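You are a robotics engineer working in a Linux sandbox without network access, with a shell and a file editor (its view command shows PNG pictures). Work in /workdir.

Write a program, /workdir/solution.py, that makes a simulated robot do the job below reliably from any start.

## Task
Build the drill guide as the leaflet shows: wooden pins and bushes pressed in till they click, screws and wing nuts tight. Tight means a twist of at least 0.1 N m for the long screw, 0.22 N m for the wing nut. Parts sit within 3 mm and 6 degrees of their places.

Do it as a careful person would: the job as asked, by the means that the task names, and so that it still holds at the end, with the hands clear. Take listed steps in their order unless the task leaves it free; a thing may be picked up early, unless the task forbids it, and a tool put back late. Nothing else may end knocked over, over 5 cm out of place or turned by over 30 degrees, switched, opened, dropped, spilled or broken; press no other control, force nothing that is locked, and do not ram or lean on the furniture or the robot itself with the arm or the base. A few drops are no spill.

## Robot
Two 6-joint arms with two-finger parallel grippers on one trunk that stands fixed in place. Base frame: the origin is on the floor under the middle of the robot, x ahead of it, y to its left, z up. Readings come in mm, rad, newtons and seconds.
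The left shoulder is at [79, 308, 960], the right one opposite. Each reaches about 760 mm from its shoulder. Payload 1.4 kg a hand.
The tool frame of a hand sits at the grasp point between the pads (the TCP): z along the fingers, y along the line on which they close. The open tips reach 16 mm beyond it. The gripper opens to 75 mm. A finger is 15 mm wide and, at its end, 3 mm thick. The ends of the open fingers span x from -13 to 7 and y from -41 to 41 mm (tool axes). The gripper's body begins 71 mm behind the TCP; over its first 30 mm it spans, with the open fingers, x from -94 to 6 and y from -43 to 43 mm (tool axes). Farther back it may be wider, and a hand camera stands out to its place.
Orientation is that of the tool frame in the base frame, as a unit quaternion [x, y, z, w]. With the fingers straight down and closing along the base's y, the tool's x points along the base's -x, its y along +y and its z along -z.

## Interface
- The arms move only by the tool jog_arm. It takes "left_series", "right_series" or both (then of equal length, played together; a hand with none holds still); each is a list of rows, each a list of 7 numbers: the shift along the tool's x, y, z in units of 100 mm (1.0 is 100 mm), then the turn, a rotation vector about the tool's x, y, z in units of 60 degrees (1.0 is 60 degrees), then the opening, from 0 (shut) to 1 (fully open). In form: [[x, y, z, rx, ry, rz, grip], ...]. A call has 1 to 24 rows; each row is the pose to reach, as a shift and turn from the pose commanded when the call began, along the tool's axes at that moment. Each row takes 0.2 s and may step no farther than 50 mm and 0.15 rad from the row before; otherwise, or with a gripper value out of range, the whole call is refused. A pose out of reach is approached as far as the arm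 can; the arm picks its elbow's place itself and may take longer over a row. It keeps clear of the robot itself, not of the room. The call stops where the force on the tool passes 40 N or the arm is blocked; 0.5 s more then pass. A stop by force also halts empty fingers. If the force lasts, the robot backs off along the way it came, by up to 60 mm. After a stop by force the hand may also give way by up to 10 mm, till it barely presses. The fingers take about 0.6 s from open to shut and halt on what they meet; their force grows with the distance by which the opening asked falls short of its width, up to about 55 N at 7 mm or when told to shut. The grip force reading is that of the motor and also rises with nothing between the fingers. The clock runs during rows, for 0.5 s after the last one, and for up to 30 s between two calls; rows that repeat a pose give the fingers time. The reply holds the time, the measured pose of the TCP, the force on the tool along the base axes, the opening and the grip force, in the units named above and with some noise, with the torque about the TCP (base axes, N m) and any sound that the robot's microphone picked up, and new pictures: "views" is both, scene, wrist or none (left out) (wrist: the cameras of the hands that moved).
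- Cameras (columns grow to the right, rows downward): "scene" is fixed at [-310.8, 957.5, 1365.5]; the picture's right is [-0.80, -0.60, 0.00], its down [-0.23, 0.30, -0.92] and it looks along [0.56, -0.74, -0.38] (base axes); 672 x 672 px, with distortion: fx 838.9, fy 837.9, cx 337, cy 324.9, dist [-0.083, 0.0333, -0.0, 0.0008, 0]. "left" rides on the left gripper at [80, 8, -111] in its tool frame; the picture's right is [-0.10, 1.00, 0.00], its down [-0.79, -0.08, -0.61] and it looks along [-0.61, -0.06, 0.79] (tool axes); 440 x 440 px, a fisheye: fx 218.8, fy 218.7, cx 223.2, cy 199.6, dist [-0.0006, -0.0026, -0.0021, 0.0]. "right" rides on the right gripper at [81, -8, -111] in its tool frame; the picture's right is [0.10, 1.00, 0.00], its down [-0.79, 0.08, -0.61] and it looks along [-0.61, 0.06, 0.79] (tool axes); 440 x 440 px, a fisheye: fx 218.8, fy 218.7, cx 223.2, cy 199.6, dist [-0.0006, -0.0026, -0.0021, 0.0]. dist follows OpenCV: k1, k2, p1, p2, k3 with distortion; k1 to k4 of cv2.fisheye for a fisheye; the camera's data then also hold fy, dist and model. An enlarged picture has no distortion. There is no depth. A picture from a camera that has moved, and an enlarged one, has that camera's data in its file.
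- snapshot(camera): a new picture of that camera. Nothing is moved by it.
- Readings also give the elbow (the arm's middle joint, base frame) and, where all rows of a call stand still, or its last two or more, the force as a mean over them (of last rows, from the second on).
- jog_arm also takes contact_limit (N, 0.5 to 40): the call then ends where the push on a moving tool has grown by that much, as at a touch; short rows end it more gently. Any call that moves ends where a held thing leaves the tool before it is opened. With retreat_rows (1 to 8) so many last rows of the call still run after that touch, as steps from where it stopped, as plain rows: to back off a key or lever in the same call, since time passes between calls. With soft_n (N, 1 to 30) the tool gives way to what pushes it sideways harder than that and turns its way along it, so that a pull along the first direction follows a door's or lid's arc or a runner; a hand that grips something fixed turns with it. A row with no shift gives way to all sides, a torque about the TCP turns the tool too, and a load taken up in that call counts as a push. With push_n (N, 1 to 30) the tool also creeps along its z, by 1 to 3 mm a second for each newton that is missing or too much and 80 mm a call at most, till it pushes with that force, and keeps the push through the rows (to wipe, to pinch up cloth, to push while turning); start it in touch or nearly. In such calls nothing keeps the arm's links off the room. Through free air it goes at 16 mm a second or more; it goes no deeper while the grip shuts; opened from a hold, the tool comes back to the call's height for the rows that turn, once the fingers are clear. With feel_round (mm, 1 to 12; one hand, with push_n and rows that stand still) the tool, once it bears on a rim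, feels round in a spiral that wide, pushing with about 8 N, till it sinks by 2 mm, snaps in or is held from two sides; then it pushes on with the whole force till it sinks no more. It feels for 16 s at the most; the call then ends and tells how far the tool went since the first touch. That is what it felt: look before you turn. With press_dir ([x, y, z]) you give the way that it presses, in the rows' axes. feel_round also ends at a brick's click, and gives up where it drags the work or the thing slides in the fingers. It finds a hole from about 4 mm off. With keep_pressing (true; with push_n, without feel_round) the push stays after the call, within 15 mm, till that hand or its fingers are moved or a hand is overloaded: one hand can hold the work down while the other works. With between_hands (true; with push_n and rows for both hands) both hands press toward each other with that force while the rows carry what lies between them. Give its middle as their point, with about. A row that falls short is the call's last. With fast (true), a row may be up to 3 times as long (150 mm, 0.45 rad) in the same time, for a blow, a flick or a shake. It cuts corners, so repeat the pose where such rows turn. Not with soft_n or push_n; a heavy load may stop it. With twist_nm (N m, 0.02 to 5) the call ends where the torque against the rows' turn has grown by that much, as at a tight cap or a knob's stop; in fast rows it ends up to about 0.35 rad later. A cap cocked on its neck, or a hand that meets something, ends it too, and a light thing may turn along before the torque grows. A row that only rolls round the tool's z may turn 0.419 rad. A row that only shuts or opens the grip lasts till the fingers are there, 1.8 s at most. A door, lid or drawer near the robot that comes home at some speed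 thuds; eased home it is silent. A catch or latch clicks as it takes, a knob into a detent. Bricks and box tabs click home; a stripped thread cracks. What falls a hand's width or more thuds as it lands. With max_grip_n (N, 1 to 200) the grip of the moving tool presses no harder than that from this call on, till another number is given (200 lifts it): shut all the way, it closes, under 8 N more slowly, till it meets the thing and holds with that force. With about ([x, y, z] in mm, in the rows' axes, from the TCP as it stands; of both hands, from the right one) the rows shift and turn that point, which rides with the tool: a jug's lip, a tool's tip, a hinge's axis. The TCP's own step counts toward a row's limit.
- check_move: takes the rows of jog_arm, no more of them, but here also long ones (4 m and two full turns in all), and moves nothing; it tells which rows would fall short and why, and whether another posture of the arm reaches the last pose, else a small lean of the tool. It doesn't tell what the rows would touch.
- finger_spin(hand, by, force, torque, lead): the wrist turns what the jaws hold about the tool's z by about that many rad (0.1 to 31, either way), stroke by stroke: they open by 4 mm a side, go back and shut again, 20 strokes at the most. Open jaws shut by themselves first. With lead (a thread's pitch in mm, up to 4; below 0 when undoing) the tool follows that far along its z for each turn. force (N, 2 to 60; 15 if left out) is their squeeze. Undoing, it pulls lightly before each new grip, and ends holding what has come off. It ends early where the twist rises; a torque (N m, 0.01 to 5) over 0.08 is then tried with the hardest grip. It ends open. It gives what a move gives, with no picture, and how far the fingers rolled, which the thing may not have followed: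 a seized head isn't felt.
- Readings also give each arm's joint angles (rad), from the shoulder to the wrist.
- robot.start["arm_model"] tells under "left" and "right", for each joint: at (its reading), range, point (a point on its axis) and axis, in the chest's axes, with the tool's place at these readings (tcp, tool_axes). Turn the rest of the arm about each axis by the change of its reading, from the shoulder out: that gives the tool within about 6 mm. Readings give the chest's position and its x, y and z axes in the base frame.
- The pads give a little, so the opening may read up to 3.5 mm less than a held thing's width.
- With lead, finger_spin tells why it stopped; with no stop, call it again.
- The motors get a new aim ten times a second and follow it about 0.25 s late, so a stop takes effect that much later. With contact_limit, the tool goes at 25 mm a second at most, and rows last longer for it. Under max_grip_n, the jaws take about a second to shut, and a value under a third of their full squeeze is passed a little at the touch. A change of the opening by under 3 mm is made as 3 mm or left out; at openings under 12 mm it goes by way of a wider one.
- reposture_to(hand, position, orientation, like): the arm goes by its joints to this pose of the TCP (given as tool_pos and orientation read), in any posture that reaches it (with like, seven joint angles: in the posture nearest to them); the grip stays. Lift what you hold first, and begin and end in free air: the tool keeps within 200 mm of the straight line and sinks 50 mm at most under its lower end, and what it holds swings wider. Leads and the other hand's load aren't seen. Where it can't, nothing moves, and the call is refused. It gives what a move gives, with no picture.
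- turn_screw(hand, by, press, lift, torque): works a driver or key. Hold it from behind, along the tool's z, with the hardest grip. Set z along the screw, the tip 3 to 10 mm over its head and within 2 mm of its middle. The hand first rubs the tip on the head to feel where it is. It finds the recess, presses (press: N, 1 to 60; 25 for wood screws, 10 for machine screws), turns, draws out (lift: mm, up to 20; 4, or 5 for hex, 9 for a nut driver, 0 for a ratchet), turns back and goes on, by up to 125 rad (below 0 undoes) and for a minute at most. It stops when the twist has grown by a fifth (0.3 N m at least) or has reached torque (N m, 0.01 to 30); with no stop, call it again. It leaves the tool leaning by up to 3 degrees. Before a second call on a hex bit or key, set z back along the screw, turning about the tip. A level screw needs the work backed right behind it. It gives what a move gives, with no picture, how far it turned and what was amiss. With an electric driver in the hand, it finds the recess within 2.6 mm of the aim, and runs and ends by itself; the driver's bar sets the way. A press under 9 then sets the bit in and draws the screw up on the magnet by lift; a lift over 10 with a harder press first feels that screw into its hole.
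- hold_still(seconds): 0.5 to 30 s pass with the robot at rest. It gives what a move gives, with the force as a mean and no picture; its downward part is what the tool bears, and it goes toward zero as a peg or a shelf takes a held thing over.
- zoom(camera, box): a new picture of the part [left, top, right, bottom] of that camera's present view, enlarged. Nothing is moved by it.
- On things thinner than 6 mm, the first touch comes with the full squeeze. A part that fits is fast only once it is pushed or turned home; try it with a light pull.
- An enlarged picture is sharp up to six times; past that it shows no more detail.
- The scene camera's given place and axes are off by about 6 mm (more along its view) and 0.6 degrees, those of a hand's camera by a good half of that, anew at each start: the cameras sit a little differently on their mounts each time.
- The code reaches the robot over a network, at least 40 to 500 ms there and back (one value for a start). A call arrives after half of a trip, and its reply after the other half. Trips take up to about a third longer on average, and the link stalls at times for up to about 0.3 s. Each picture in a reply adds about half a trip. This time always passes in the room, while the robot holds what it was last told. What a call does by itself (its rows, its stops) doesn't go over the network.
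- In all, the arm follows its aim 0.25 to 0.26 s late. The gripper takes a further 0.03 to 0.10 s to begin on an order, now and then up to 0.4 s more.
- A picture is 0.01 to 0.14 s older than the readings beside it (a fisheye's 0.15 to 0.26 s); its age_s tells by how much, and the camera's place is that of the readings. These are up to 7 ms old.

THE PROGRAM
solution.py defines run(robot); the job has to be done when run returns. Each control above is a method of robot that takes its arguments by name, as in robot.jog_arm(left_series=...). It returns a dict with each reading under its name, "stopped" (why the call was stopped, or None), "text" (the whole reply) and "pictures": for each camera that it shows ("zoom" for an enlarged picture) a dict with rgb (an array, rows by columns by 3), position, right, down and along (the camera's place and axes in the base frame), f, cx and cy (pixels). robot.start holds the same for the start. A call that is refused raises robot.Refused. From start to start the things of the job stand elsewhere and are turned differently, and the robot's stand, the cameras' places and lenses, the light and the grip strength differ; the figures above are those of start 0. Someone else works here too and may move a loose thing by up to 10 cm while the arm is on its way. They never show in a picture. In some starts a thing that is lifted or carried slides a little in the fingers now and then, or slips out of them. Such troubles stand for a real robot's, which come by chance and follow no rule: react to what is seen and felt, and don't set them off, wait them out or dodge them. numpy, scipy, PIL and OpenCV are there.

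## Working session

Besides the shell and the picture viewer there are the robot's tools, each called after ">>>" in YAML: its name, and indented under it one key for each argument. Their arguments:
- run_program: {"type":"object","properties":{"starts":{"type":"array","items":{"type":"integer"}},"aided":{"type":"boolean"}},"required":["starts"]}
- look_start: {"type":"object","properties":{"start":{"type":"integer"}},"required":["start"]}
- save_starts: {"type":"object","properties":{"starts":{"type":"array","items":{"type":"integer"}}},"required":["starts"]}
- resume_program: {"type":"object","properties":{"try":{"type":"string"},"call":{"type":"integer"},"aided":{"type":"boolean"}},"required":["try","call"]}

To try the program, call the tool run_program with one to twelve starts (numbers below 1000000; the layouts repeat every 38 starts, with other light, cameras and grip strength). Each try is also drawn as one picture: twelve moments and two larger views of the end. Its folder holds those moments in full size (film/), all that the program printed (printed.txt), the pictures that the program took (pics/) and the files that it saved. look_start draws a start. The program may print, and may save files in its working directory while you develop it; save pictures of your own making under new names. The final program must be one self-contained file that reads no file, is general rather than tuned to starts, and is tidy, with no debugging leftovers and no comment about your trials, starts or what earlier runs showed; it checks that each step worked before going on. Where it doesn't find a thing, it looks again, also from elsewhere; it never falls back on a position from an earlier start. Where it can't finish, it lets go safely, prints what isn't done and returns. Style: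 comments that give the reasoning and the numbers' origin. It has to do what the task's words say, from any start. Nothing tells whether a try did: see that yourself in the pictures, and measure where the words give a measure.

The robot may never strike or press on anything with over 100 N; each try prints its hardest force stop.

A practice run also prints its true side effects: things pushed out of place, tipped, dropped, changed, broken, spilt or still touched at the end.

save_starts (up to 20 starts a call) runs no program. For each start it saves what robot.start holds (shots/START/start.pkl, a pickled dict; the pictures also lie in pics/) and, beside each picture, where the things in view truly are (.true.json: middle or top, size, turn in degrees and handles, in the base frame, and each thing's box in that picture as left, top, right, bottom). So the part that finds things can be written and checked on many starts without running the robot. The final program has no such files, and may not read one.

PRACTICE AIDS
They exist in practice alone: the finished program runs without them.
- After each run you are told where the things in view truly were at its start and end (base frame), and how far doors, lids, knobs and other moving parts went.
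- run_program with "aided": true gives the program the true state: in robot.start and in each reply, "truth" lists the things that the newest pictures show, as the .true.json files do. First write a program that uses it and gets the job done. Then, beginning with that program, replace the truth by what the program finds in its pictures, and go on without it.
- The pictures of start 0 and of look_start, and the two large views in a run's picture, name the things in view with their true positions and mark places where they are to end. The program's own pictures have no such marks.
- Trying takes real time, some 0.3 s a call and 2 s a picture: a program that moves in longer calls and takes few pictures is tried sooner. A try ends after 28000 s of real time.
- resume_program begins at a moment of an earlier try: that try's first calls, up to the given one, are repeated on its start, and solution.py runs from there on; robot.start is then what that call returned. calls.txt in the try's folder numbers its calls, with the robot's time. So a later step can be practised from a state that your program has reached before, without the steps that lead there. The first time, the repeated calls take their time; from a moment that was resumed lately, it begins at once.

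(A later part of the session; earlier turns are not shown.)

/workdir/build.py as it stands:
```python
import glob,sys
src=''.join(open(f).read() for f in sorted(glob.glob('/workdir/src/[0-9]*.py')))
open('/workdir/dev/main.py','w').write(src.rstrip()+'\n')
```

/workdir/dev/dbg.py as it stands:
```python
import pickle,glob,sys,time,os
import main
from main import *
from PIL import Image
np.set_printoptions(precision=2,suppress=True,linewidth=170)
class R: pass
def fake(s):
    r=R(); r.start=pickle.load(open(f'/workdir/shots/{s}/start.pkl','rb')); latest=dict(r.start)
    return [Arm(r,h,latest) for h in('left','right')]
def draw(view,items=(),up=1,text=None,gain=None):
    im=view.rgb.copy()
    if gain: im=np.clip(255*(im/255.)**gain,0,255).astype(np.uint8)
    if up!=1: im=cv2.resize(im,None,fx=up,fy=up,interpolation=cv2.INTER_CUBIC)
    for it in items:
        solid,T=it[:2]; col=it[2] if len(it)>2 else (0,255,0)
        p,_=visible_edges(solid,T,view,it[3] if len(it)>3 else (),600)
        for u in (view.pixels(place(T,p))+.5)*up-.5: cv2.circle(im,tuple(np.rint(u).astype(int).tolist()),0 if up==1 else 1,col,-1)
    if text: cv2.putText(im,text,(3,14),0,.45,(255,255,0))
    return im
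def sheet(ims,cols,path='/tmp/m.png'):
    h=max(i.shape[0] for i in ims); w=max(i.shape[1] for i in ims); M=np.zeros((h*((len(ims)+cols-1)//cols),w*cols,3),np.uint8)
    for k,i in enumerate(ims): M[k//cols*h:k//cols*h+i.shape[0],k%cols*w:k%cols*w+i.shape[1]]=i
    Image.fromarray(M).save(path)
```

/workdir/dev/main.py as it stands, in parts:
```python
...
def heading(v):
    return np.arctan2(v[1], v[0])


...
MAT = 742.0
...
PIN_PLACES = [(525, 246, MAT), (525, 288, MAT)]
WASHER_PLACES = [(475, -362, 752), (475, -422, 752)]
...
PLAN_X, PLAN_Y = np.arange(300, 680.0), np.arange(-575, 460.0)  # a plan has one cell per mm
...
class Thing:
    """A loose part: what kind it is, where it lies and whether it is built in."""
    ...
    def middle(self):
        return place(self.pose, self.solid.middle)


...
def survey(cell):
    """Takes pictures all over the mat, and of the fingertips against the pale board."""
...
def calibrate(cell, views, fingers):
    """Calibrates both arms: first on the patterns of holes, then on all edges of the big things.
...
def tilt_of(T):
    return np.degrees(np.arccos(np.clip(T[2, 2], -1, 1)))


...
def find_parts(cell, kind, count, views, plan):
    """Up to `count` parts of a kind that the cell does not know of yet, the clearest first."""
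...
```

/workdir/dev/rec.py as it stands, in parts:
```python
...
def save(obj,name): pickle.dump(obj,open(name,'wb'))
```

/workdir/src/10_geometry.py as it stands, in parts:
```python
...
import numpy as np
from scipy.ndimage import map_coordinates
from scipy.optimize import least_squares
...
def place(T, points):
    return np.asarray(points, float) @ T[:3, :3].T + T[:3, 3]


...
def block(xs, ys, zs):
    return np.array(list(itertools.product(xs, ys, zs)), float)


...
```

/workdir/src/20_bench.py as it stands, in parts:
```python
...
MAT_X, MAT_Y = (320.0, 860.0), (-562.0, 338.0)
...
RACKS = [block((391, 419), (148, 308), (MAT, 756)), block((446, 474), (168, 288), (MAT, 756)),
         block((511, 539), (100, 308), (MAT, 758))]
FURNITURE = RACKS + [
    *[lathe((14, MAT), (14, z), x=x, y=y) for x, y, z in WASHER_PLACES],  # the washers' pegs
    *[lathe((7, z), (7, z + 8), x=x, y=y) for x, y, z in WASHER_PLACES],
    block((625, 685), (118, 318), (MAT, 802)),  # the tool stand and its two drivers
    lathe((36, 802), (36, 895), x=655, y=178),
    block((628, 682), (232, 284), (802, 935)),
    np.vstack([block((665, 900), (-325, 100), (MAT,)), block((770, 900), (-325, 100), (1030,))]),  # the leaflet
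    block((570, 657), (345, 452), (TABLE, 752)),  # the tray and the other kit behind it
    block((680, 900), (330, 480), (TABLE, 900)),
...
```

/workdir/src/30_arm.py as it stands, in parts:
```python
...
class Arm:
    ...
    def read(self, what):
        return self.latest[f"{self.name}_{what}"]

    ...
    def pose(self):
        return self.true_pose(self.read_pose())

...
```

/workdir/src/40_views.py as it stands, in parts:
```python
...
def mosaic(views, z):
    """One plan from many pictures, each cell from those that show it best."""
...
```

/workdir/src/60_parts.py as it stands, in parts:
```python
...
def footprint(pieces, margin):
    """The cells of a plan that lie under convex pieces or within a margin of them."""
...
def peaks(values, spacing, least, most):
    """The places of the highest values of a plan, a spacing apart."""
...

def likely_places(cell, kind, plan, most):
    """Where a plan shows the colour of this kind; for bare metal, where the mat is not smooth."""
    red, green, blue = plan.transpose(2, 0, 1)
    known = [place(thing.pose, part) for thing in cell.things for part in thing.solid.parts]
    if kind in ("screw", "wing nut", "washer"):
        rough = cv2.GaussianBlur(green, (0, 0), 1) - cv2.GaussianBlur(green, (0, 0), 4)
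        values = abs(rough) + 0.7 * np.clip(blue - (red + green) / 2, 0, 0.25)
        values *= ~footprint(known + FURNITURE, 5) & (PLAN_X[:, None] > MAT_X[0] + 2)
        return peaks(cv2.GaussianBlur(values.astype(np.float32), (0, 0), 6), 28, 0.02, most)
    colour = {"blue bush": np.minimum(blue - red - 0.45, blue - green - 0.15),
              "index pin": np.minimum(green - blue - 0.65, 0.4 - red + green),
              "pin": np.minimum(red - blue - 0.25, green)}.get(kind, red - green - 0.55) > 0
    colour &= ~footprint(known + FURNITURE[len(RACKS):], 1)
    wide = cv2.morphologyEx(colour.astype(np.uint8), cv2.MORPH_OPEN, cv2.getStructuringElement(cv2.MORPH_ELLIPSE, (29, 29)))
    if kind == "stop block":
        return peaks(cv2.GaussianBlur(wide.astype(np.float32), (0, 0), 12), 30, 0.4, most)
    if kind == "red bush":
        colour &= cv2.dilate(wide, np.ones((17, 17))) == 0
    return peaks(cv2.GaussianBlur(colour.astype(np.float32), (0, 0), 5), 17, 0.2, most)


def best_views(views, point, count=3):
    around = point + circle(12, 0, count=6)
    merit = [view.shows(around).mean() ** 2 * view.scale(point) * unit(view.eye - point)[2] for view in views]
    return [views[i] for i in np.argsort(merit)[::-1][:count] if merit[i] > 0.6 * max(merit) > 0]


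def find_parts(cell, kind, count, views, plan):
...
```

```bash
cd /workdir && python build.py && cat > dev/t1.py <<'EOF'
from dbg import *
for run in sys.argv[1:]:
    d=pickle.load(open(run+'/survey.pk','rb')); cell,views=d['cell'],d['views']; t=time.time()
    poses,miss,S=calibrate(cell,views,d['fingers']); print(run,round(miss,3),round(time.time()-t,1),{k:np.r_[T[:2,3],np.degrees(heading(T[:,0]))] for k,T in poses.items()})
    for a in cell.arms: print('  ',a.errors[:3],np.degrees(a.errors[3:15]),a.errors[15:18],np.degrees(a.errors[18:]))
    for v in views+[f[0] for f in d['fingers']]: v.field=None
    pickle.dump(dict(d,poses=poses),open(run+'/cal.pk','wb'))
EOF
cd dev && export OMP_NUM_THREADS=1 OPENBLAS_NUM_THREADS=1 && (python t1.py ../runs/014_start{0,1,2,4,5,6} > /tmp/a.txt 2>&1 & python t1.py ../runs/014_start{7,13,14,17,18,19} > /tmp/b.txt 2>&1; wait); cat /tmp/a.txt /tmp/b.txt; python - <<'EOF'
import pickle,sys
sys.path.insert(0,'/workdir/dev')
d=pickle.load(open('/workdir/runs/014_start1/survey.pk','rb'))
seen={}
for e in d['truth']: seen[e['name']]=e
for e in seen.values(): print(e)
EOF
```

```text
../runs/014_start0 0.451 17.9 {'plate': array([ 384.38, -112.94,   -0.04]), 'board': array([ 569.32, -112.46,   -0.19]), 'fence': array([ 454.55, -112.65,   -0.16])}
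   [9.6  3.41 7.29] [-0.22 -3.3   1.35 -1.78 -0.74 -1.06  0.    0.2   0.42  0.09  1.5  -0.  ] [-1.88 -0.5   5.9 ] [ 0.44  0.45 -0.06]
   [ 4.32  0.3  -6.06] [ 0.42 -4.04  1.69  0.18 -1.22  0.99  0.    0.19 -0.06  0.71  1.29  0.  ] [-0.18 -1.27  3.  ] [-0.1  -0.11  0.02]
../runs/014_start1 0.476 16.0 {'plate': array([ 384.43, -113.28,    0.02]), 'board': array([ 569.36, -112.77,   -0.3 ]), 'fence': array([ 454.74, -112.62,   -0.14])}
   [105.29   1.44  11.27] [-0.46 -0.92  1.74 -2.2   0.45 -1.24  0.    0.09  0.12  0.72  1.6  -0.  ] [ 0.13 -5.49  0.3 ] [-0.15 -0.03  0.04]
   [113.42   0.99   2.91] [ 0.19 -1.39 -0.2   1.47 -0.98 -0.77  0.    0.08  0.35  0.54  2.8  -0.  ] [ 2.48 -5.12 -0.95] [ 0.14 -0.02 -0.12]
../runs/014_start2 0.573 17.5 {'plate': array([ 384.55, -113.25,   -0.01]), 'board': array([ 569.42, -112.8 ,   -0.26]), 'fence': array([ 454.5 , -113.  ,   -0.27])}
   [-88.56  47.79 -11.18] [-0.28 -3.23  2.15  2.16  0.71  1.22  0.    0.07 -0.11  0.93  0.56  0.  ] [-0.84  1.18  0.07] [ 0.45  0.43 -0.  ]
   [-85.55  53.89 -30.37] [-1.6  -3.43 -3.99  9.37  2.45 -0.02  0.    0.18 -0.06  1.59 -0.25 -0.  ] [-0.68  1.2  -3.45] [ 0.39 -0.1   0.3 ]
../runs/014_start4 0.416 17.4 {'plate': array([389.86, -90.6 , 177.34]), 'board': array([ 569.48, -112.81,   -0.16]), 'fence': array([ 454.65, -112.8 ,   -0.1 ])}
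   [111.37 -51.02  16.58] [-0.19  1.    0.9  -1.91 -0.43  4.1   0.   -0.02  0.4   0.35  1.56  0.  ] [ 2.02 -5.14  0.79] [-0.35  0.78 -0.16]
   [102.69 -50.73  -0.69] [ 0.03 -1.59  0.48  0.01  0.21 -0.7   0.    0.09  0.03  0.86  2.22 -0.  ] [ 2.59 -1.15 -1.53] [0.58 0.35 0.2 ]
../runs/014_start5 0.479 17.3 {'plate': array([ 361.21, -197.82,    2.04]), 'board': array([ 569.69, -112.43,   -0.22]), 'fence': array([ 454.75, -112.49,   -0.16])}
   [ 10.42 -98.25   5.23] [ 0.33 -1.7   1.67 -0.57 -1.36 -0.19  0.    0.06  0.19  0.52  0.81 -0.  ] [-3.5  -1.44 -1.  ] [ 0.56  0.3  -0.38]
   [   3.73 -102.36    0.99] [-0.29 -3.98  3.49 -1.28  1.83 -2.77  0.    0.25 -0.3   1.09  1.93 -0.  ] [ 3.02 -0.12  3.6 ] [ 0.16 -0.03 -0.05]
../runs/014_start6 0.45 17.5 {'plate': array([353.91, -94.24,  -0.36]), 'board': array([ 569.47, -112.69,   -0.3 ]), 'fence': array([ 470.6 , -140.09,    1.52])}
   [98.27 -4.46 14.56] [-0.74 -1.46  1.79 -5.11  2.6   0.1   0.    0.11  0.34  0.42  1.79  0.  ] [ 0.5  -0.74 -2.49] [ 0.16  0.52 -0.1 ]
   [110.11  -7.16   1.9 ] [-0.14 -1.81  0.97  0.78  1.29  5.28  0.    0.13  0.07  0.67  2.24 -0.  ] [-2.79 -7.02  1.45] [-0.04  0.21 -0.2 ]
../runs/014_start7 0.437 17.6 {'plate': array([ 372.8 , -182.99,   13.18]), 'board': array([ 569.7 , -112.42,   -0.17]), 'fence': array([ 454.97, -112.36,   -0.14])}
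   [ 5.39 48.56  1.64] [-0.73 -4.08  2.32 -1.52  1.62 -0.14  0.    0.22  0.09  0.59  1.79 -0.  ] [-1.48  1.03  1.59] [-0.16  0.77 -0.45]
   [12.41 51.51 -2.13] [ 0.48 -1.46 -0.79  2.39 -1.74 -0.01  0.    0.08  0.3   0.36  1.08 -0.  ] [ 1.59 -0.77 -1.32] [ 0.24 -0.15 -0.05]
../runs/014_start13 0.405 15.3 {'plate': array([ 384.75, -112.77,    0.04]), 'board': array([ 569.51, -112.26,   -0.13]), 'fence': array([ 454.77, -112.43,   -0.16])}
   [-90.37 -99.79 -10.96] [-0.25 -5.47  2.36  1.19  0.76 -1.88  0.    0.22  0.01  0.6   0.9  -0.  ] [ 2.33 -2.21  4.87] [-0.05  0.02 -0.4 ]
   [-108.41  -98.84  -16.65] [-0.09 -6.35  0.22 -2.12  0.35 -0.4   0.    0.23  0.33  0.07  1.31 -0.  ] [-2.46  2.36  0.85] [ 0.48 -0.58  0.05]
../runs/014_start14 0.473 17.3 {'plate': array([ 384.84, -113.12,   -0.04]), 'board': array([ 569.41, -113.14,   -0.19]), 'fence': array([ 454.75, -112.73,   -0.19])}
   [-53.34   3.16   0.32] [ 0.33 -5.82  2.2  -3.41 -2.07  1.17  0.    0.34  0.13  0.34  1.07 -0.  ] [1.71 1.96 1.6 ] [ 0.45  0.34 -0.12]
   [-46.8    2.14  -8.88] [ 0.35 -3.98  0.35  0.37 -1.51 -0.72  0.    0.16  0.14  0.42  1.6  -0.  ] [-2.06 -2.03 -6.77] [0.18 0.03 0.23]
../runs/014_start17 0.413 17.0 {'plate': array([ 384.65, -113.34,   -0.03]), 'board': array([ 569.52, -113.02,   -0.19]), 'fence': array([ 454.72, -113.12,   -0.17])}
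   [ 62.12 -46.13  15.07] [ 0.03  0.76  1.1  -0.92 -1.86  0.72  0.   -0.01  0.25  0.45  1.23 -0.  ] [1.58 0.57 3.16] [ 0.05  0.23 -0.16]
   [ 59.42 -53.1   -2.76] [ 0.43 -2.8   1.38  0.96 -0.61  2.    0.    0.14  0.    0.82  1.93  0.  ] [-4.65 -3.94  4.82] [0.11 0.32 0.23]
../runs/014_start18 0.439 17.3 {'plate': array([369.52, -84.12,  -3.35]), 'board': array([ 569.58, -112.57,   -0.16]), 'fence': array([ 454.81, -112.34,   -0.14])}
   [-38.65 -96.53   3.88] [ 0.53 -3.56  3.59 -1.39 -2.39 -0.08  0.    0.14  0.05  0.63  1.16 -0.  ] [ 0.35 -0.42  2.7 ] [-0.06  0.67 -0.39]
   [ -35.2  -104.64   -9.15] [-0.52 -4.24  2.37  3.83  1.62  2.73  0.    0.28 -0.44  1.22  1.75  0.  ] [ 1.02 -1.61 -2.32] [-0.    0.01  0.3 ]
../runs/014_start19 0.384 16.2 {'plate': array([ 353.76, -304.27,  177.95]), 'board': array([ 569.81, -112.53,   -0.2 ]), 'fence': array([ 454.89, -112.62,   -0.17])}
   [ 88.43 -97.85   8.9 ] [ 0.08  0.32 -0.21 -4.06 -1.01  0.88  0.   -0.01  0.21  0.46  1.13 -0.  ] [ 4.01 -2.44  7.55] [-0.13  0.59 -0.28]
   [  95.5  -103.65    1.48] [-0.1  -2.04  1.16 -1.85  0.53  3.51  0.    0.16 -0.1   0.76  1.53 -0.  ] [-0.51 -1.91 -4.03] [ 0.2  -0.6  -0.01]
{'name': 'guide fence', 'centre': [355.0, -112.0, 752.0], 'size': [360.0, 30.0, 20.0], 'yaw': -90.0, 'tilt': 0, 'foot_top_z': [742.0, 762.0]}
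{'name': 'bush plate', 'centre': [285.0, -112.0, 748.0], 'size': [228.0, 50.0, 12.0], 'yaw': -90.0, 'tilt': 0, 'foot_top_z': [742.0, 754.0]}
{'name': 'stop block', 'centre': [256.0, -367.0, 752.0], 'size': [36.0, 49.0, 20.0], 'yaw': 109.0, 'tilt': 0, 'foot_top_z': [742.0, 762.0]}
{'name': 'wide washer', 'centre': [375.0, -422.0, 753.0], 'size': [24.0, 24.0, 2.0], 'yaw': -90.0, 'tilt': 0, 'foot_top_z': [752.0, 754.0]}
{'name': 'index pin', 'centre': [286.0, 70.0, 762.0], 'size': [20.0, 20.0, 41.0], 'yaw': 119.0, 'tilt': 0, 'foot_top_z': [742.0, 783.0]}
{'name': 'blue drill bush', 'centre': [230.0, 162.0, 752.0], 'size': [18.0, 18.0, 21.0], 'yaw': 78.0, 'tilt': 0, 'foot_top_z': [742.0, 763.0]}
{'name': 'red drill bush', 'centre': [379.0, 158.0, 752.0], 'size': [18.0, 18.0, 21.0], 'yaw': 106.0, 'tilt': 0, 'foot_top_z': [742.0, 763.0]}
{'name': 'locating pin', 'centre': [425.0, 288.0, 764.0], 'size': [10.0, 10.0, 44.0], 'yaw': -90.0, 'tilt': 0, 'foot_top_z': [742.0, 786.0]}
{'name': 'long screw', 'centre': [260.0, 34.0, 746.0], 'size': [11.0, 11.0, 42.0], 'yaw': -19.0, 'tilt': 85, 'foot_top_z': [738.0, 754.0]}
```

```bash
cd /workdir/dev && cat > t3.py <<'EOF'
from dbg import *
OFF={0:(0,0),1:(-100,0),2:(100,-50),3:(0,100),4:(-100,50),5:(0,100),6:(-100,0),7:(0,-50),8:(0,50),9:(0,-50),10:(-50,-50),11:(-50,100),12:(50,100),13:(100,100),14:(50,0),15:(-100,50),16:(50,0),17:(-50,50),18:(50,100),19:(-100,100)}
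NAMES={'blue drill bush':'blue bush','red drill bush':'red bush','locating pin':'pin','long screw':'screw','wide washer':'washer','guide fence':'fence','bush plate':'plate','stop block':'stop block','index pin':'index pin','wing nut':'wing nut','base board':'board'}
def truths(d,s):
    out={}
    for e in d['truth']:
        if e['name'] in NAMES and 'centre' in e:
            c=np.array(e['centre'])-(*OFF[s%38],0)
            key=[k for k in out if k[0]==NAMES[e['name']] and np.linalg.norm(np.array(k[1])-c)<5]
            out[key[0] if key else (NAMES[e['name']],tuple(c))]=dict(kind=NAMES[e['name']],c=c,yaw=e.get('yaw'),tilt=e.get('tilt'))
    return list(out.values())
if __name__=='__main__':
  for run in sys.argv[1:]:
    s=int(run.split('start')[1]); d=pickle.load(open(run+'/cal.pk','rb')); cell,views=d['cell'],d['views']; t=time.time()
    tr=truths(d,s)
    cell.things=[Thing(k,T) for k,T in d['poses'].items()]
    cell.things+=[Thing('pin',pose(p)) for p in PIN_PLACES]+[Thing('washer',pose(p)) for p in WASHER_PLACES]
    plan=mosaic(views,MAT+10)
    print('==',s)
    for kind,n in (('stop block',2),('blue bush',4),('red bush',3),('index pin',1),('wing nut',2),('screw',2)):
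        th=find_parts(cell,kind,n,views,plan); txt=[]
        for i,x in enumerate(th):
            c=[e for e in tr if e['kind']==kind]; e=min(c,key=lambda e:np.linalg.norm(e['c']-x.middle)) if c else None
            dist=np.linalg.norm(e['c']-x.middle) if e else 999
            txt.append(f"{'*' if i<n else ''}{x.support:.2f} "+(f"d{dist:.0f} t{tilt_of(x.pose):.0f}/{e['tilt']}" if dist<14 else f"?{np.round(x.middle[:2])}"))
        print(f' {kind} ({len([e for e in tr if e["kind"]==kind])}):',' | '.join(txt))
        cell.things+=th[:n]
    print(' t',round(time.time()-t,1))
    Image.fromarray(np.clip(110*np.exp(plan),0,255).astype(np.uint8)[::-1,::-1]).save(f'/tmp/mos{s}.png')
EOF
export OMP_NUM_THREADS=1 OPENBLAS_NUM_THREADS=1 && (python t3.py ../runs/014_start{0,1,2,4,5,6} > /tmp/a.txt 2>&1 & python t3.py ../runs/014_start{7,13,14,17,18,19} > /tmp/b.txt 2>&1; wait); cat /tmp/a.txt /tmp/b.txt
```

```text
== 0
 stop block (2): *0.73 d1 t0/0 | *0.31 ?[ 593. -481.]
 blue bush (4): *0.82 d3 t5/0 | *0.81 d2 t10/0 | *0.79 d2 t0/0 | *0.74 d0 t0/0
 red bush (3): *0.78 d1 t0/0 | *0.77 d2 t0/0 | *0.69 d3 t12/0 | 0.48 ?[ 366. -308.]
 index pin (1): *0.63 d2 t0/0
 wing nut (0): *0.60 ?[ 383. -469.] | *0.53 ?[ 506. -514.] | 0.42 ?[ 463. -558.] | 0.34 ?[ 347. -305.] | 0.33 ?[658. 382.] | 0.24 ?[ 675. -574.]
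 screw (1): *0.40 ?[ 356. -307.] | *0.36 ?[659. 377.] | 0.35 ?[ 350. -563.] | 0.34 ?[ 422. -559.] | 0.31 ?[ 481. -559.] | 0.26 ?[ 677. -571.]
 t 22.5
== 1
 stop block (2): *0.76 d1 t0/0
 blue bush (4): *0.88 d2 t7/0 | *0.84 d1 t0/0 | *0.83 d2 t2/0 | *0.63 d7 t21/45
 red bush (3): *0.88 d2 t5/0 | *0.85 d1 t2/0 | *0.80 d2 t0/0 | 0.40 ?[ 359. -358.] | 0.40 ?[ 344. -382.] | 0.37 ?[ 359. -377.]
 index pin (1): *0.62 d2 t0/0
 wing nut (0): *0.53 ?[ 583. -381.] | *0.46 ?[ 457. -560.] | 0.40 ?[ 360. -357.] | 0.39 ?[ 494. -574.] | 0.34 ?[657. 383.] | 0.24 ?[ 403. -562.]
 screw (1): *0.42 ?[658. 374.] | *0.38 ?[ 505. -560.] | 0.37 ?[ 384. -568.] | 0.36 ?[ 568. -490.] | 0.30 ?[ 368. -363.]
 t 20.9
== 2
 stop block (2): *0.73 d1 t0/0
 blue bush (4): *0.84 d1 t4/0 | *0.84 d2 t3/1 | *0.79 d1 t4/0 | *0.77 d2 t69/74
 red bush (3): *0.84 d2 t5/0 | *0.74 d2 t0/0 | *0.73 d1 t0/0 | 0.46 ?[ 434. -334.] | 0.41 ?[ 422. -354.]
 index pin (1): *0.58 d2 t0/0
 wing nut (0): *0.56 ?[ 335. -575.] | *0.51 ?[ 378. -567.] | 0.46 ?[ 433. -321.] | 0.42 ?[ 403. -577.] | 0.40 ?[ 445. -557.] | 0.37 ?[691. 401.]
 screw (1): *0.46 ?[ 340. -555.] | *0.41 ?[ 345. -275.] | 0.41 ?[ 428. -354.] | 0.35 ?[675. 401.] | 0.28 ?[ 396. -560.] | 0.27 ?[ 434. -571.]
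 t 20.7
== 4
 stop block (2): *0.78 d1 t0/0
 blue bush (4): *0.84 d1 t4/0 | *0.83 d2 t2/0 | *0.75 d2 t0/0 | *0.71 d3 t0/0
 red bush (3): *0.82 d3 t4/0 | *0.75 d1 t7/0 | *0.54 ?[566. 403.] | 0.47 ?[ 416. -448.] | 0.41 ?[ 391. -445.] | 0.39 ?[ 423. -434.]
 index pin (1): *0.51 d2 t0/0
 wing nut (0): *0.64 ?[ 351. -347.] | *0.57 ?[ 416. -548.] | 0.54 ?[ 582. -515.] | 0.43 ?[ 465. -548.] | 0.34 ?[ 421. -428.] | 0.30 ?[669. 397.]
 screw (1): *0.63 ?[ 588. -521.] | *0.50 ?[402. 314.] | 0.48 ?[ 340. -557.] | 0.40 ?[678. 392.] | 0.40 ?[ 473. -558.] | 0.31 ?[ 404. -426.]
 t 22.2
== 5
 stop block (2): *0.84 d3 t0/0
 blue bush (4): *0.83 d1 t0/0 | *0.81 d2 t8/0 | *0.74 d2 t35/42 | *0.74 d2 t0/0
 red bush (3): *0.81 d2 t5/0 | *0.77 d1 t6/0 | *0.42 ?[ 367. -415.] | 0.41 ?[ 376. -399.]
 index pin (1): *0.63 d2 t0/0
 wing nut (1): *0.61 d2 t87/90 | *0.57 ?[ 339. -553.] | 0.50 ?[ 586. -505.] | 0.38 ?[445. 373.] | 0.31 ?[658. 387.]
 screw (1): *0.52 ?[ 592. -514.] | *0.43 ?[658. 373.] | 0.41 ?[447. 358.] | 0.38 ?[ 499. -561.] | 0.36 ?[ 366. -395.] | 0.31 ?[ 450. -572.]
 t 19.5
== 6
 stop block (2): *0.85 d2 t0/0 | *0.85 d1 t0/0
 blue bush (4): *0.82 d3 t5/0 | *0.81 d2 t0/0 | *0.78 d2 t0/0 | *0.78 d1 t0/0
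 red bush (3): *0.89 d4 t10/0 | *0.82 d2 t8/0 | *0.79 d2 t0/0 | 0.56 ?[567. 423.] | 0.51 ?[567. 404.] | 0.46 ?[569. 373.]
 index pin (1): *0.47 d2 t77/76
 wing nut (0): *0.81 ?[ 476. -528.] | *0.54 ?[ 467. -558.] | 0.54 ?[ 609. -495.] | 0.44 ?[ 502. -546.] | 0.38 ?[661. 380.] | 0.29 ?[ 413. -550.]
 screw (1): *0.57 ?[ 603. -503.] | *0.43 ?[ 394. -568.] | 0.43 ?[ 477. -566.] | 0.42 ?[658. 376.] | 0.35 ?[ 507. -560.] | 0.28 ?[ 407. -558.]
 t 20.2
== 7
 stop block (2): *0.66 d1 t0/0
 blue bush (4): *0.83 d1 t4/0 | *0.83 d2 t5/0 | *0.74 d1 t0/0 | *0.67 d0 t0/0
 red bush (3): *0.82 d1 t0/0 | *0.80 d2 t10/0 | *0.76 d1 t0/0 | 0.46 ?[ 403. -538.] | 0.46 ?[ 387. -524.] | 0.37 ?[ 410. -520.]
 index pin (1): *0.67 d1 t0/0
 wing nut (0): *0.54 ?[ 522. -394.] | *0.53 ?[ 402. -377.] | 0.52 ?[ 442. -559.] | 0.42 ?[ 464. -547.] | 0.39 ?[ 482. -559.] | 0.36 ?[691. 399.]
 screw (1): *0.48 ?[ 341. -556.] | *0.44 ?[ 397. -548.] | 0.35 ?[671. 384.] | 0.35 ?[ 454. -561.] | 0.30 ?[ 478. -567.]
 t 19.9
== 13
 stop block (2): *0.75 d0 t0/0
 blue bush (4): *0.83 d2 t7/0 | *0.79 d0 t0/0 | *0.76 d3 t13/0 | *0.70 d2 t38/43
 red bush (3): *0.75 d3 t9/0 | *0.69 d5 t22/0 | *0.66 d1 t0/0 | 0.49 ?[ 414. -367.]
 index pin (1): *0.61 d2 t0/0
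 wing nut (0): *0.59 ?[ 359. -501.] | *0.55 ?[ 458. -525.] | 0.54 ?[ 343. -589.] | 0.43 ?[ 412. -376.] | 0.41 ?[ 435. -549.] | 0.29 ?[671. 395.]
 screw (1): *0.45 ?[ 447. -550.] | *0.38 ?[ 406. -357.] | 0.38 ?[ 367. -568.] | 0.37 ?[ 337. -566.] | 0.37 ?[678. 393.] | 0.34 ?[ 464. -562.]
 t 19.0
== 14
 stop block (2): *0.79 d2 t0/0
 blue bush (4): *0.84 d2 t3/0 | *0.79 d1 t0/0 | *0.70 d2 t9/0 | *0.66 d1 t180/180
 red bush (3): *0.80 d2 t7/0 | *0.77 d1 t0/0 | *0.72 d2 t0/0 | 0.55 ?[566. 403.] | 0.41 ?[ 349. -282.] | 0.40 ?[ 384. -298.]
 index pin (1): *0.61 d1 t0/0 | 0.36 ?[579. 333.]
 wing nut (0): *0.73 ?[ 341. -377.] | *0.60 ?[ 477. -526.] | 0.58 ?[ 338. -554.] | 0.57 ?[ 429. -561.] | 0.46 ?[683. 395.]
 screw (1): *0.49 ?[ 339. -571.] | *0.37 ?[668. 406.] | 0.31 ?[501. 360.] | 0.31 ?[ 357. -569.] | 0.29 ?[ 440. -575.] | 0.28 ?[ 480. -561.]
 t 21.3
== 17
 stop block (2): *0.87 d1 t0/0
 blue bush (4): *0.75 d1 t0/0 | *0.73 d1 t0/0 | *0.71 d3 t4/0 | *0.67 d1 t180/180
 red bush (3): *0.80 d1 t6/0 | *0.73 d3 t0/0 | *0.63 ?[ 391. -529.] | 0.56 ?[ 394. -515.] | 0.55 ?[ 366. -523.] | 0.52 ?[ 372. -542.] | 0.45 ?[ 403. -538.]
 index pin (1): *0.56 d3 t40/43
 wing nut (0): *0.57 ?[ 541. -501.] | *0.53 ?[ 340. -581.] | 0.43 ?[ 476. -559.] | 0.37 ?[663. 377.] | 0.35 ?[ 436. -574.]
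 screw (1): *0.56 ?[ 341. -556.] | *0.41 ?[ 502. -560.] | 0.41 ?[ 587. -362.] | 0.37 ?[670. 375.] | 0.36 ?[ 477. -561.] | 0.33 ?[ 441. -561.]
 t 19.3
== 18
 stop block (2): 
 blue bush (4): *0.81 d2 t0/0 | *0.79 d1 t4/0 | *0.76 d3 t0/2 | *0.72 d2 t7/0
 red bush (3): *0.82 d3 t13/0 | *0.56 ?[ 427. -418.] | *0.38 ?[ 417. -323.]
 index pin (1): *0.54 d1 t42/43
 wing nut (0): *0.63 ?[ 395. -484.] | *0.58 ?[ 339. -552.] | 0.47 ?[ 429. -556.] | 0.43 ?[ 474. -578.] | 0.35 ?[657. 381.] | 0.23 ?[ 404. -576.]
 screw (1): *0.43 ?[475. 296.] | *0.42 ?[657. 372.] | 0.36 ?[ 464. -559.] | 0.34 ?[ 446. -560.] | 0.32 ?[340. 336.] | 0.25 ?[ 385. -567.]
 t 22.5
== 19
 stop block (2): *0.79 d1 t0/0 | *0.76 d0 t0/0 | 0.36 ?[ 599. -522.]
 blue bush (4): *0.84 d3 t0/0 | *0.82 d2 t10/0 | *0.77 d1 t6/0 | *0.70 d3 t10/0
 red bush (3): *0.81 d5 t25/0 | *0.78 d1 t0/0 | *0.76 d2 t9/0 | 0.52 ?[566. 413.] | 0.50 ?[567. 371.] | 0.47 ?[569. 431.]
 index pin (1): *0.62 d1 t0/0
 wing nut (0): *0.78 ?[ 421. -467.] | *0.66 ?[ 631. -334.] | 0.55 ?[ 339. -552.] | 0.49 ?[ 441. -548.] | 0.32 ?[400.  17.]
 screw (1): *0.50 ?[ 653. -107.] | *0.46 ?[ 339. -570.] | 0.45 ?[410.  18.] | 0.39 ?[659. 378.] | 0.32 ?[ 439. -559.] | 0.26 ?[ 490. -561.]
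 t 22.0
```

```bash
cd /workdir && python - <<'EOF'
from PIL import Image
import numpy as np
ims=[np.array(Image.open(f'/tmp/mos{s}.png')) for s in (0,1,18,17)]
Image.fromarray(np.vstack(ims)).save('/tmp/m.png')
EOF
```

```text
(no output)
```

View /tmp/m.png

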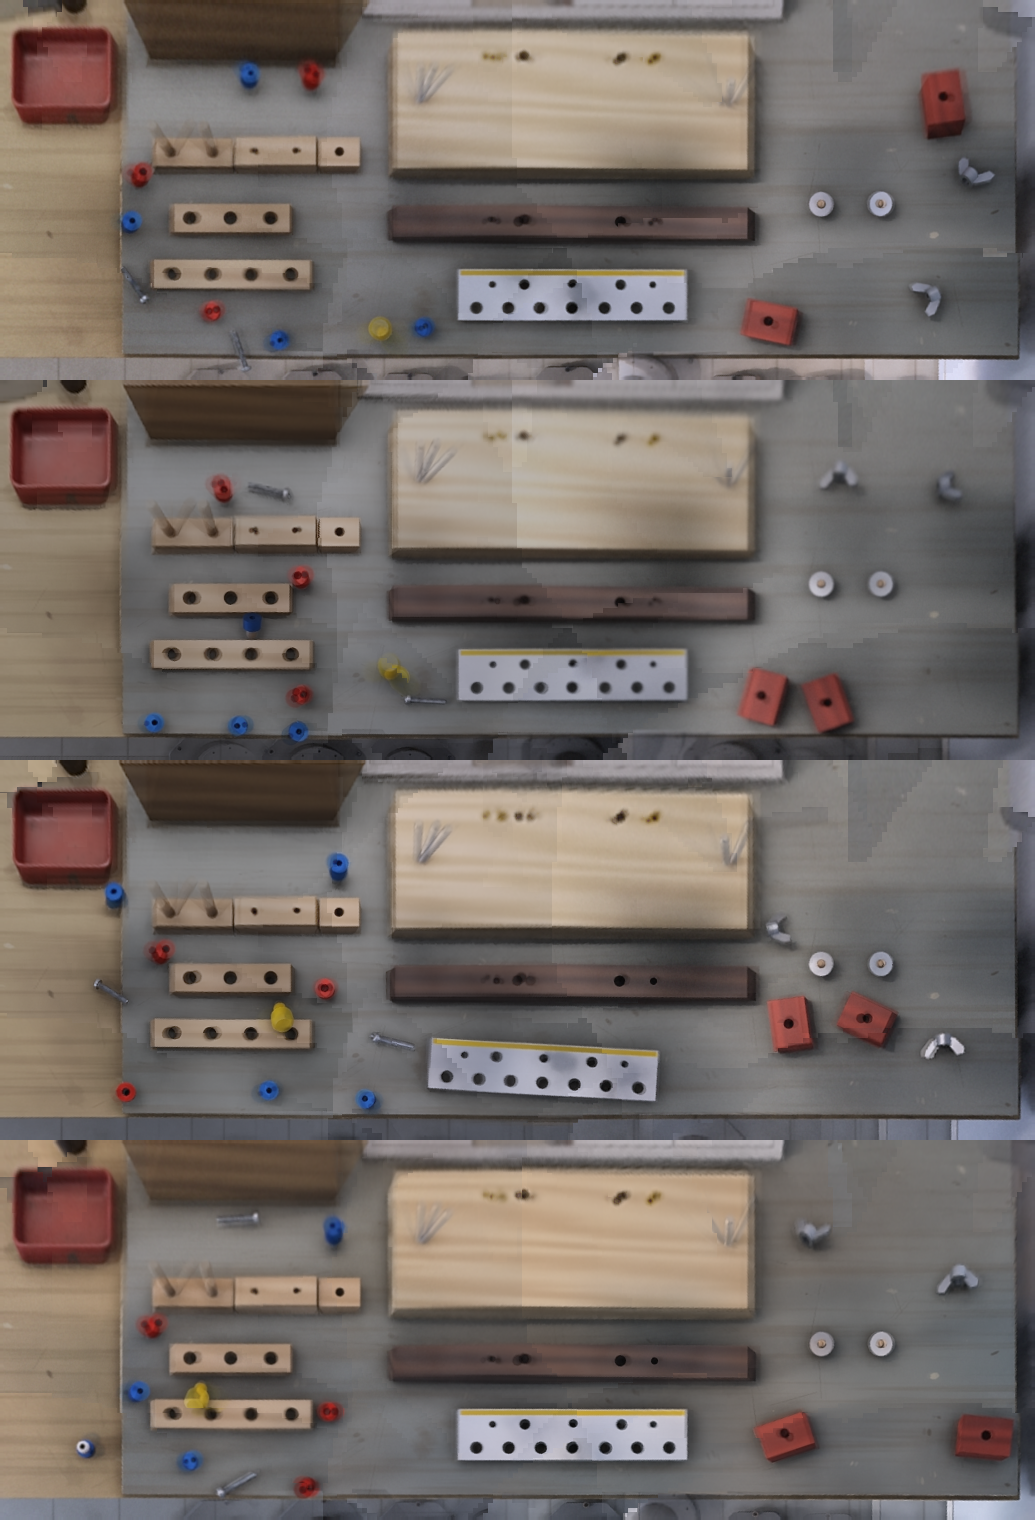

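```bash
cd /workdir && python - <<'EOF'
import re
p='src/60_parts.py'; s=open(p).read()
a=s.index('def likely_places'); b=s.index('def best_views')
s=s[:a]+'''def likely_places(cell, kind, plan, most):
    """Where a plan shows the colour of this kind; for bare metal, where it shows a small blemish."""
    red, green, blue = plan.transpose(2, 0, 1)
    known = [place(thing.pose, part) for thing in cell.things for part in thing.solid.parts]
    if kind in ("screw", "wing nut", "washer"):
        # What runs on for 70 mm along x or y is the edge of the mat or of a rack.
        odd = [plan - median_filter(plan[::2, ::2], size).repeat(2, 0).repeat(2, 1)[:, :len(PLAN_Y)]
               for size in ((35, 1, 1), (1, 35, 1))]
        values = np.minimum(*[abs(d[..., 1]) + 2 * np.clip(d[..., 2] - d[..., 0], 0, 0.1) for d in odd])
        values *= ~footprint(known + FURNITURE, 3) & (PLAN_X[:, None] > MAT_X[0] + 2) & (PLAN_Y > MAT_Y[0] + 4)
        values *= (abs(red - blue) < 0.35) & (abs(red - green) < 0.2)
        return peaks(cv2.GaussianBlur(np.clip(values - 0.04, 0, 0.25).astype(np.float32), (0, 0), 6), 28, 0.01, most)
    colour = {"blue bush": np.minimum(blue - red - 0.45, blue - green - 0.15),
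              "index pin": np.minimum(green - blue - 0.65, 0.4 - red + green),
              "pin": np.minimum(red - blue - 0.25, green)}.get(kind, red - green - 0.55) > 0
    colour &= ~footprint(known + FURNITURE[len(RACKS):], 1)
    # Stop blocks and red bushes differ in size: only a block, its hole filled, holds a 29 mm disc.
    disc = cv2.getStructuringElement(cv2.MORPH_ELLIPSE, (29, 29))
    wide = cv2.morphologyEx(binary_fill_holes(colour).astype(np.uint8), cv2.MORPH_OPEN, disc)
    if kind == "stop block":
        return peaks(cv2.GaussianBlur(wide.astype(np.float32), (0, 0), 12), 30, 0.4, most)
    if kind == "red bush":
        colour &= cv2.dilate(wide, np.ones((17, 17))) == 0
    return peaks(cv2.GaussianBlur(colour.astype(np.float32), (0, 0), 5), 17, 0.2, most)


'''+s[b:]
open(p,'w').write(s)
p='src/10_geometry.py'; s=open(p).read()
s=s.replace('from scipy.ndimage import map_coordinates','from scipy.ndimage import binary_fill_holes, map_coordinates, median_filter')
open(p,'w').write(s)
p='src/20_bench.py'; s=open(p).read()
s=s.replace('block((570, 657), (345, 452)','block((560, 657), (343, 454)')
open(p,'w').write(s)
EOF
python build.py; cd dev; sed -i "s/('stop block',2),('blue bush',4),('red bush',3),('index pin',1),('wing nut',2),('screw',2)/('stop block',2),('blue bush',4),('red bush',3),('index pin',1),('wing nut',2),('screw',2)/" t3.py
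export OMP_NUM_THREADS=1 OPENBLAS_NUM_THREADS=1 && (python t3.py ../runs/014_start{0,1,2,4,5,6} > /tmp/a.txt 2>&1 & python t3.py ../runs/014_start{7,13,14,17,18,19} > /tmp/b.txt 2>&1; wait); cat /tmp/a.txt /tmp/b.txt | grep -v "blue bush\|index"
```

```text
== 0
 stop block (2): *0.84 d1 t0/0 | *0.73 d1 t0/0 | 0.31 ?[ 593. -481.]
 red bush (3): *0.93 ?[ 592. -489.] | *0.78 d1 t0/0 | *0.77 d2 t0/0 | 0.69 d3 t13/0 | 0.65 ?[ 596. -475.]
 wing nut (0): *0.60 ?[ 383. -469.] | *0.53 ?[ 506. -514.] | 0.42 ?[ 452. -291.] | 0.41 ?[ 352. -331.] | 0.39 ?[ 676. -318.] | 0.35 ?[400. 309.]
 screw (1): *0.59 ?[ 351. -331.] | *0.56 ?[396. 326.] | 0.41 ?[ 455. -289.] | 0.34 ?[ 693. -331.] | 0.23 ?[477. 331.]
 t 29.2
== 1
 stop block (2): *0.76 d1 t0/0 | *0.75 d1 t0/0
 red bush (3): *0.88 d2 t5/0 | *0.85 d1 t2/0 | *0.80 d2 t0/0 | 0.56 ?[566. 418.]
 wing nut (0): *0.53 ?[ 583. -381.] | *0.44 ?[ 576. -489.] | 0.40 ?[ 364. -319.] | 0.34 ?[564. 187.] | 0.31 ?[ 325. -346.] | 0.28 ?[ 676. -323.]
 screw (1): *0.63 ?[572. 192.] | *0.43 ?[ 335. -377.] | 0.37 ?[466. 171.] | 0.34 ?[ 378. -344.] | 0.32 ?[ 348. -325.] | 0.30 ?[ 685. -323.]
 t 24.2
== 2
 stop block (2): *0.73 d1 t0/0 | *0.67 d0 t0/0
 red bush (3): *0.97 ?[ 428. -505.] | *0.88 ?[ 459. -499.] | *0.84 d2 t5/0 | 0.74 d2 t0/0 | 0.73 d1 t0/0
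 wing nut (0): *0.61 ?[ 347. -275.] | *0.45 ?[ 604. -487.] | 0.37 ?[370. 305.] | 0.33 ?[574. 259.] | 0.30 ?[ 455. -291.] | 0.23 ?[ 677. -324.]
 screw (1): *0.51 ?[568. 254.] | *0.48 d1 t88/85 | 0.42 ?[ 586. -494.] | 0.42 ?[671. 385.] | 0.30 ?[ 437. -294.] | 0.27 ?[ 684. -328.]
 t 25.5
== 4
 stop block (2): *0.86 d2 t0/0 | *0.78 d1 t0/0
 red bush (3): *0.88 ?[ 503. -545.] | *0.86 ?[ 520. -520.] | *0.86 ?[ 525. -533.] | 0.82 d3 t4/0 | 0.77 d2 t7/0 | 0.75 d1 t7/0 | 0.52 ?[566. 402.]
 wing nut (0): *0.64 ?[ 351. -346.] | *0.54 ?[ 582. -515.] | 0.52 ?[564. 107.] | 0.42 ?[681. 413.] | 0.34 ?[ 391. -456.] | 0.27 ?[340. 323.]
 screw (1): *0.56 ?[ 393. -453.] | *0.47 ?[558. 106.] | 0.38 ?[342. 322.] | 0.37 ?[677. 396.] | 0.31 ?[580. 178.]
 t 28.5
== 5
 stop block (2): *0.85 d2 t0/0 | *0.84 d3 t0/0
 red bush (3): *0.95 ?[ 410. -488.] | *0.81 d2 t5/0 | *0.77 d1 t6/0 | 0.64 d3 t180/180
 wing nut (1): *0.61 d2 t87/90 | *0.50 ?[ 586. -505.] | 0.46 ?[ 354. -418.] | 0.41 ?[673. 446.] | 0.31 ?[ 675. -319.]
 screw (1): *0.57 ?[ 357. -417.] | *0.53 ?[581. 303.] | 0.35 ?[665. 455.] | 0.32 ?[ 685. -328.]
 t 21.2
== 6
 stop block (2): *0.85 d2 t0/0 | *0.85 d1 t0/0
 red bush (3): *0.99 ?[ 370. -554.] | *0.98 ?[ 347. -538.] | *0.89 d4 t10/0 | 0.82 d2 t8/0 | 0.79 d2 t0/0 | 0.45 ?[ 539. -363.]
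 wing nut (0): *0.80 ?[ 476. -528.] | *0.54 ?[ 609. -495.] | 0.39 ?[594. 333.] | 0.37 ?[ 518. -378.] | 0.33 ?[ 676. -320.] | 0.31 ?[562. 292.]
 screw (1): *0.56 ?[571. 298.] | *0.48 d2 t85/85 | 0.48 ?[ 471. -306.] | 0.40 ?[ 521. -386.] | 0.36 ?[ 690. -327.]
 t 25.1
== 7
 stop block (2): *0.78 d2 t0/0 | *0.67 d1 t0/0
 red bush (3): *0.95 ?[ 534. -516.] | *0.94 ?[ 543. -505.] | *0.93 ?[ 396. -545.] | 0.82 d1 t0/0 | 0.80 d2 t10/0 | 0.76 d1 t0/0 | 0.65 ?[ 518. -482.]
 wing nut (0): *0.56 ?[ 401. -377.] | *0.54 ?[ 522. -394.] | 0.35 ?[ 677. -318.] | 0.27 ?[468.  94.] | 0.20 ?[ 630. -545.]
 screw (1): *0.51 ?[469. 105.] | *0.34 ?[ 518. -514.] | 0.29 ?[ 685. -322.] | 0.18 ?[ 617. -555.]
 t 28.5
== 13
 stop block (2): *0.80 d1 t0/0 | *0.75 d0 t0/0
 red bush (3): *0.88 ?[ 546. -457.] | *0.78 ?[ 558. -492.] | *0.75 d3 t9/0 | 0.69 d5 t22/0 | 0.66 d1 t0/0
 wing nut (0): *0.62 ?[ 459. -526.] | *0.58 ?[ 359. -501.] | 0.45 ?[ 405. -382.] | 0.36 ?[681. 387.] | 0.36 ?[479. 184.] | 0.33 ?[587. 254.]
 screw (1): *0.72 ?[ 399. -377.] | *0.46 ?[493. 184.] | 0.44 d4 t83/85 | 0.40 ?[669. 404.] | 0.35 ?[ 458. -282.] | 0.29 ?[ 688. -326.]
 t 24.4
== 14
 stop block (2): *0.84 d1 t0/0 | *0.79 d2 t0/0
 red bush (3): *0.92 ?[ 595. -404.] | *0.80 d2 t7/0 | *0.77 d1 t0/0 | 0.72 d2 t0/0 | 0.72 ?[ 603. -418.] | 0.49 ?[567. 423.]
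 wing nut (0): *0.73 ?[ 341. -377.] | *0.60 ?[ 476. -525.] | 0.46 ?[686. 397.] | 0.35 ?[ 676. -318.] | 0.30 ?[591. 115.] | 0.27 ?[338.  18.]
 screw (1): *0.67 ?[ 567. -422.] | *0.59 ?[601. 105.] | 0.48 ?[667. 379.] | 0.47 d1 t83/84 | 0.37 ?[ 687. -322.] | 0.36 ?[ 452. -292.]
 t 28.3
== 17
 stop block (2): *0.87 d1 t0/0 | *0.81 d2 t0/0
 red bush (3): *0.80 d1 t6/0 | *0.73 d2 t7/0 | *0.73 d3 t0/0
 wing nut (0): *0.59 ?[ 588. -351.] | *0.57 ?[ 539. -499.] | 0.47 ?[687. 398.] | 0.38 ?[ 675. -318.] | 0.37 ?[337. 221.] | 0.34 ?[606. 209.]
 screw (1): *0.48 ?[603. 222.] | *0.47 d5 t76/85 | 0.47 ?[667. 382.] | 0.40 ?[ 687. -322.]
 t 25.1
== 18
 stop block (2): *0.86 d1 t0/0 | *0.80 d0 t0/0
 red bush (3): *0.88 d2 t10/0 | *0.82 d3 t13/0 | *0.77 d3 t0/0
 wing nut (0): *0.60 ?[ 395. -484.] | *0.47 ?[ 511. -319.] | 0.46 ?[ 409. -420.] | 0.40 ?[ 404. -352.] | 0.36 ?[441. 353.] | 0.33 ?[ 680. -320.]
 screw (1): *0.80 ?[ 414. -424.] | *0.59 d2 t105/105 | 0.49 ?[398.  65.] | 0.35 ?[ 691. -328.] | 0.32 ?[ 408. -353.]
 t 24.6
== 19
 stop block (2): *0.79 d1 t0/0 | *0.76 d0 t0/0 | 0.36 ?[ 599. -522.]
 red bush (3): *0.86 ?[ 594. -525.] | *0.84 ?[ 610. -516.] | *0.81 d5 t25/0 | 0.78 d1 t0/0 | 0.76 d2 t9/0 | 0.53 ?[ 582. -489.]
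 wing nut (0): *0.77 ?[ 420. -467.] | *0.66 ?[ 632. -334.] | 0.41 ?[688. 398.] | 0.35 ?[329. 147.] | 0.35 ?[405.  11.] | 0.22 ?[646. 121.]
 screw (1): *0.57 ?[ 580. -522.] | *0.45 ?[410.  18.] | 0.45 ?[661. 401.] | 0.42 d1 t82/85 | 0.26 ?[643. 122.]
 t 27.5
```

```bash
cd /workdir/dev && cat > t4.py <<'EOF'
from t3 import *
rows=[]
for s in (0,4,5,7,14,18,19,2):
    d=pickle.load(open(f'../runs/014_start{s}/cal.pk','rb')); views=d['views']
    plan=mosaic(views,MAT+6); np.save(f'/tmp/plan{s}.npy',plan)
EOF
python t4.py; cat > t5.py <<'EOF'
from t3 import *
rows=[]
for s in (0,4,5,7,14,18,19,2):
    plan=np.load(f'/tmp/plan{s}.npy')
    red, green, blue = plan.transpose(2, 0, 1)
    odd = [plan - median_filter(plan[::2, ::2], size).repeat(2, 0).repeat(2, 1)[:, :len(PLAN_Y)] for size in ((35, 1, 1), (1, 35, 1))]
    values = np.minimum(*[abs(d[..., 1]) + 2 * np.clip(d[..., 2] - d[..., 0], 0, 0.1) for d in odd])
    coloured=(red-green>0.25)|(abs(red-blue)>0.5)
    im=np.dstack([np.clip(values*700,0,255)]*3).astype(np.uint8); im[coloured]=(120,0,0)
    rows.append(im[::-1,::-1])
sheet(rows,2)
EOF
python t5.py
```

```text
(no output)
```

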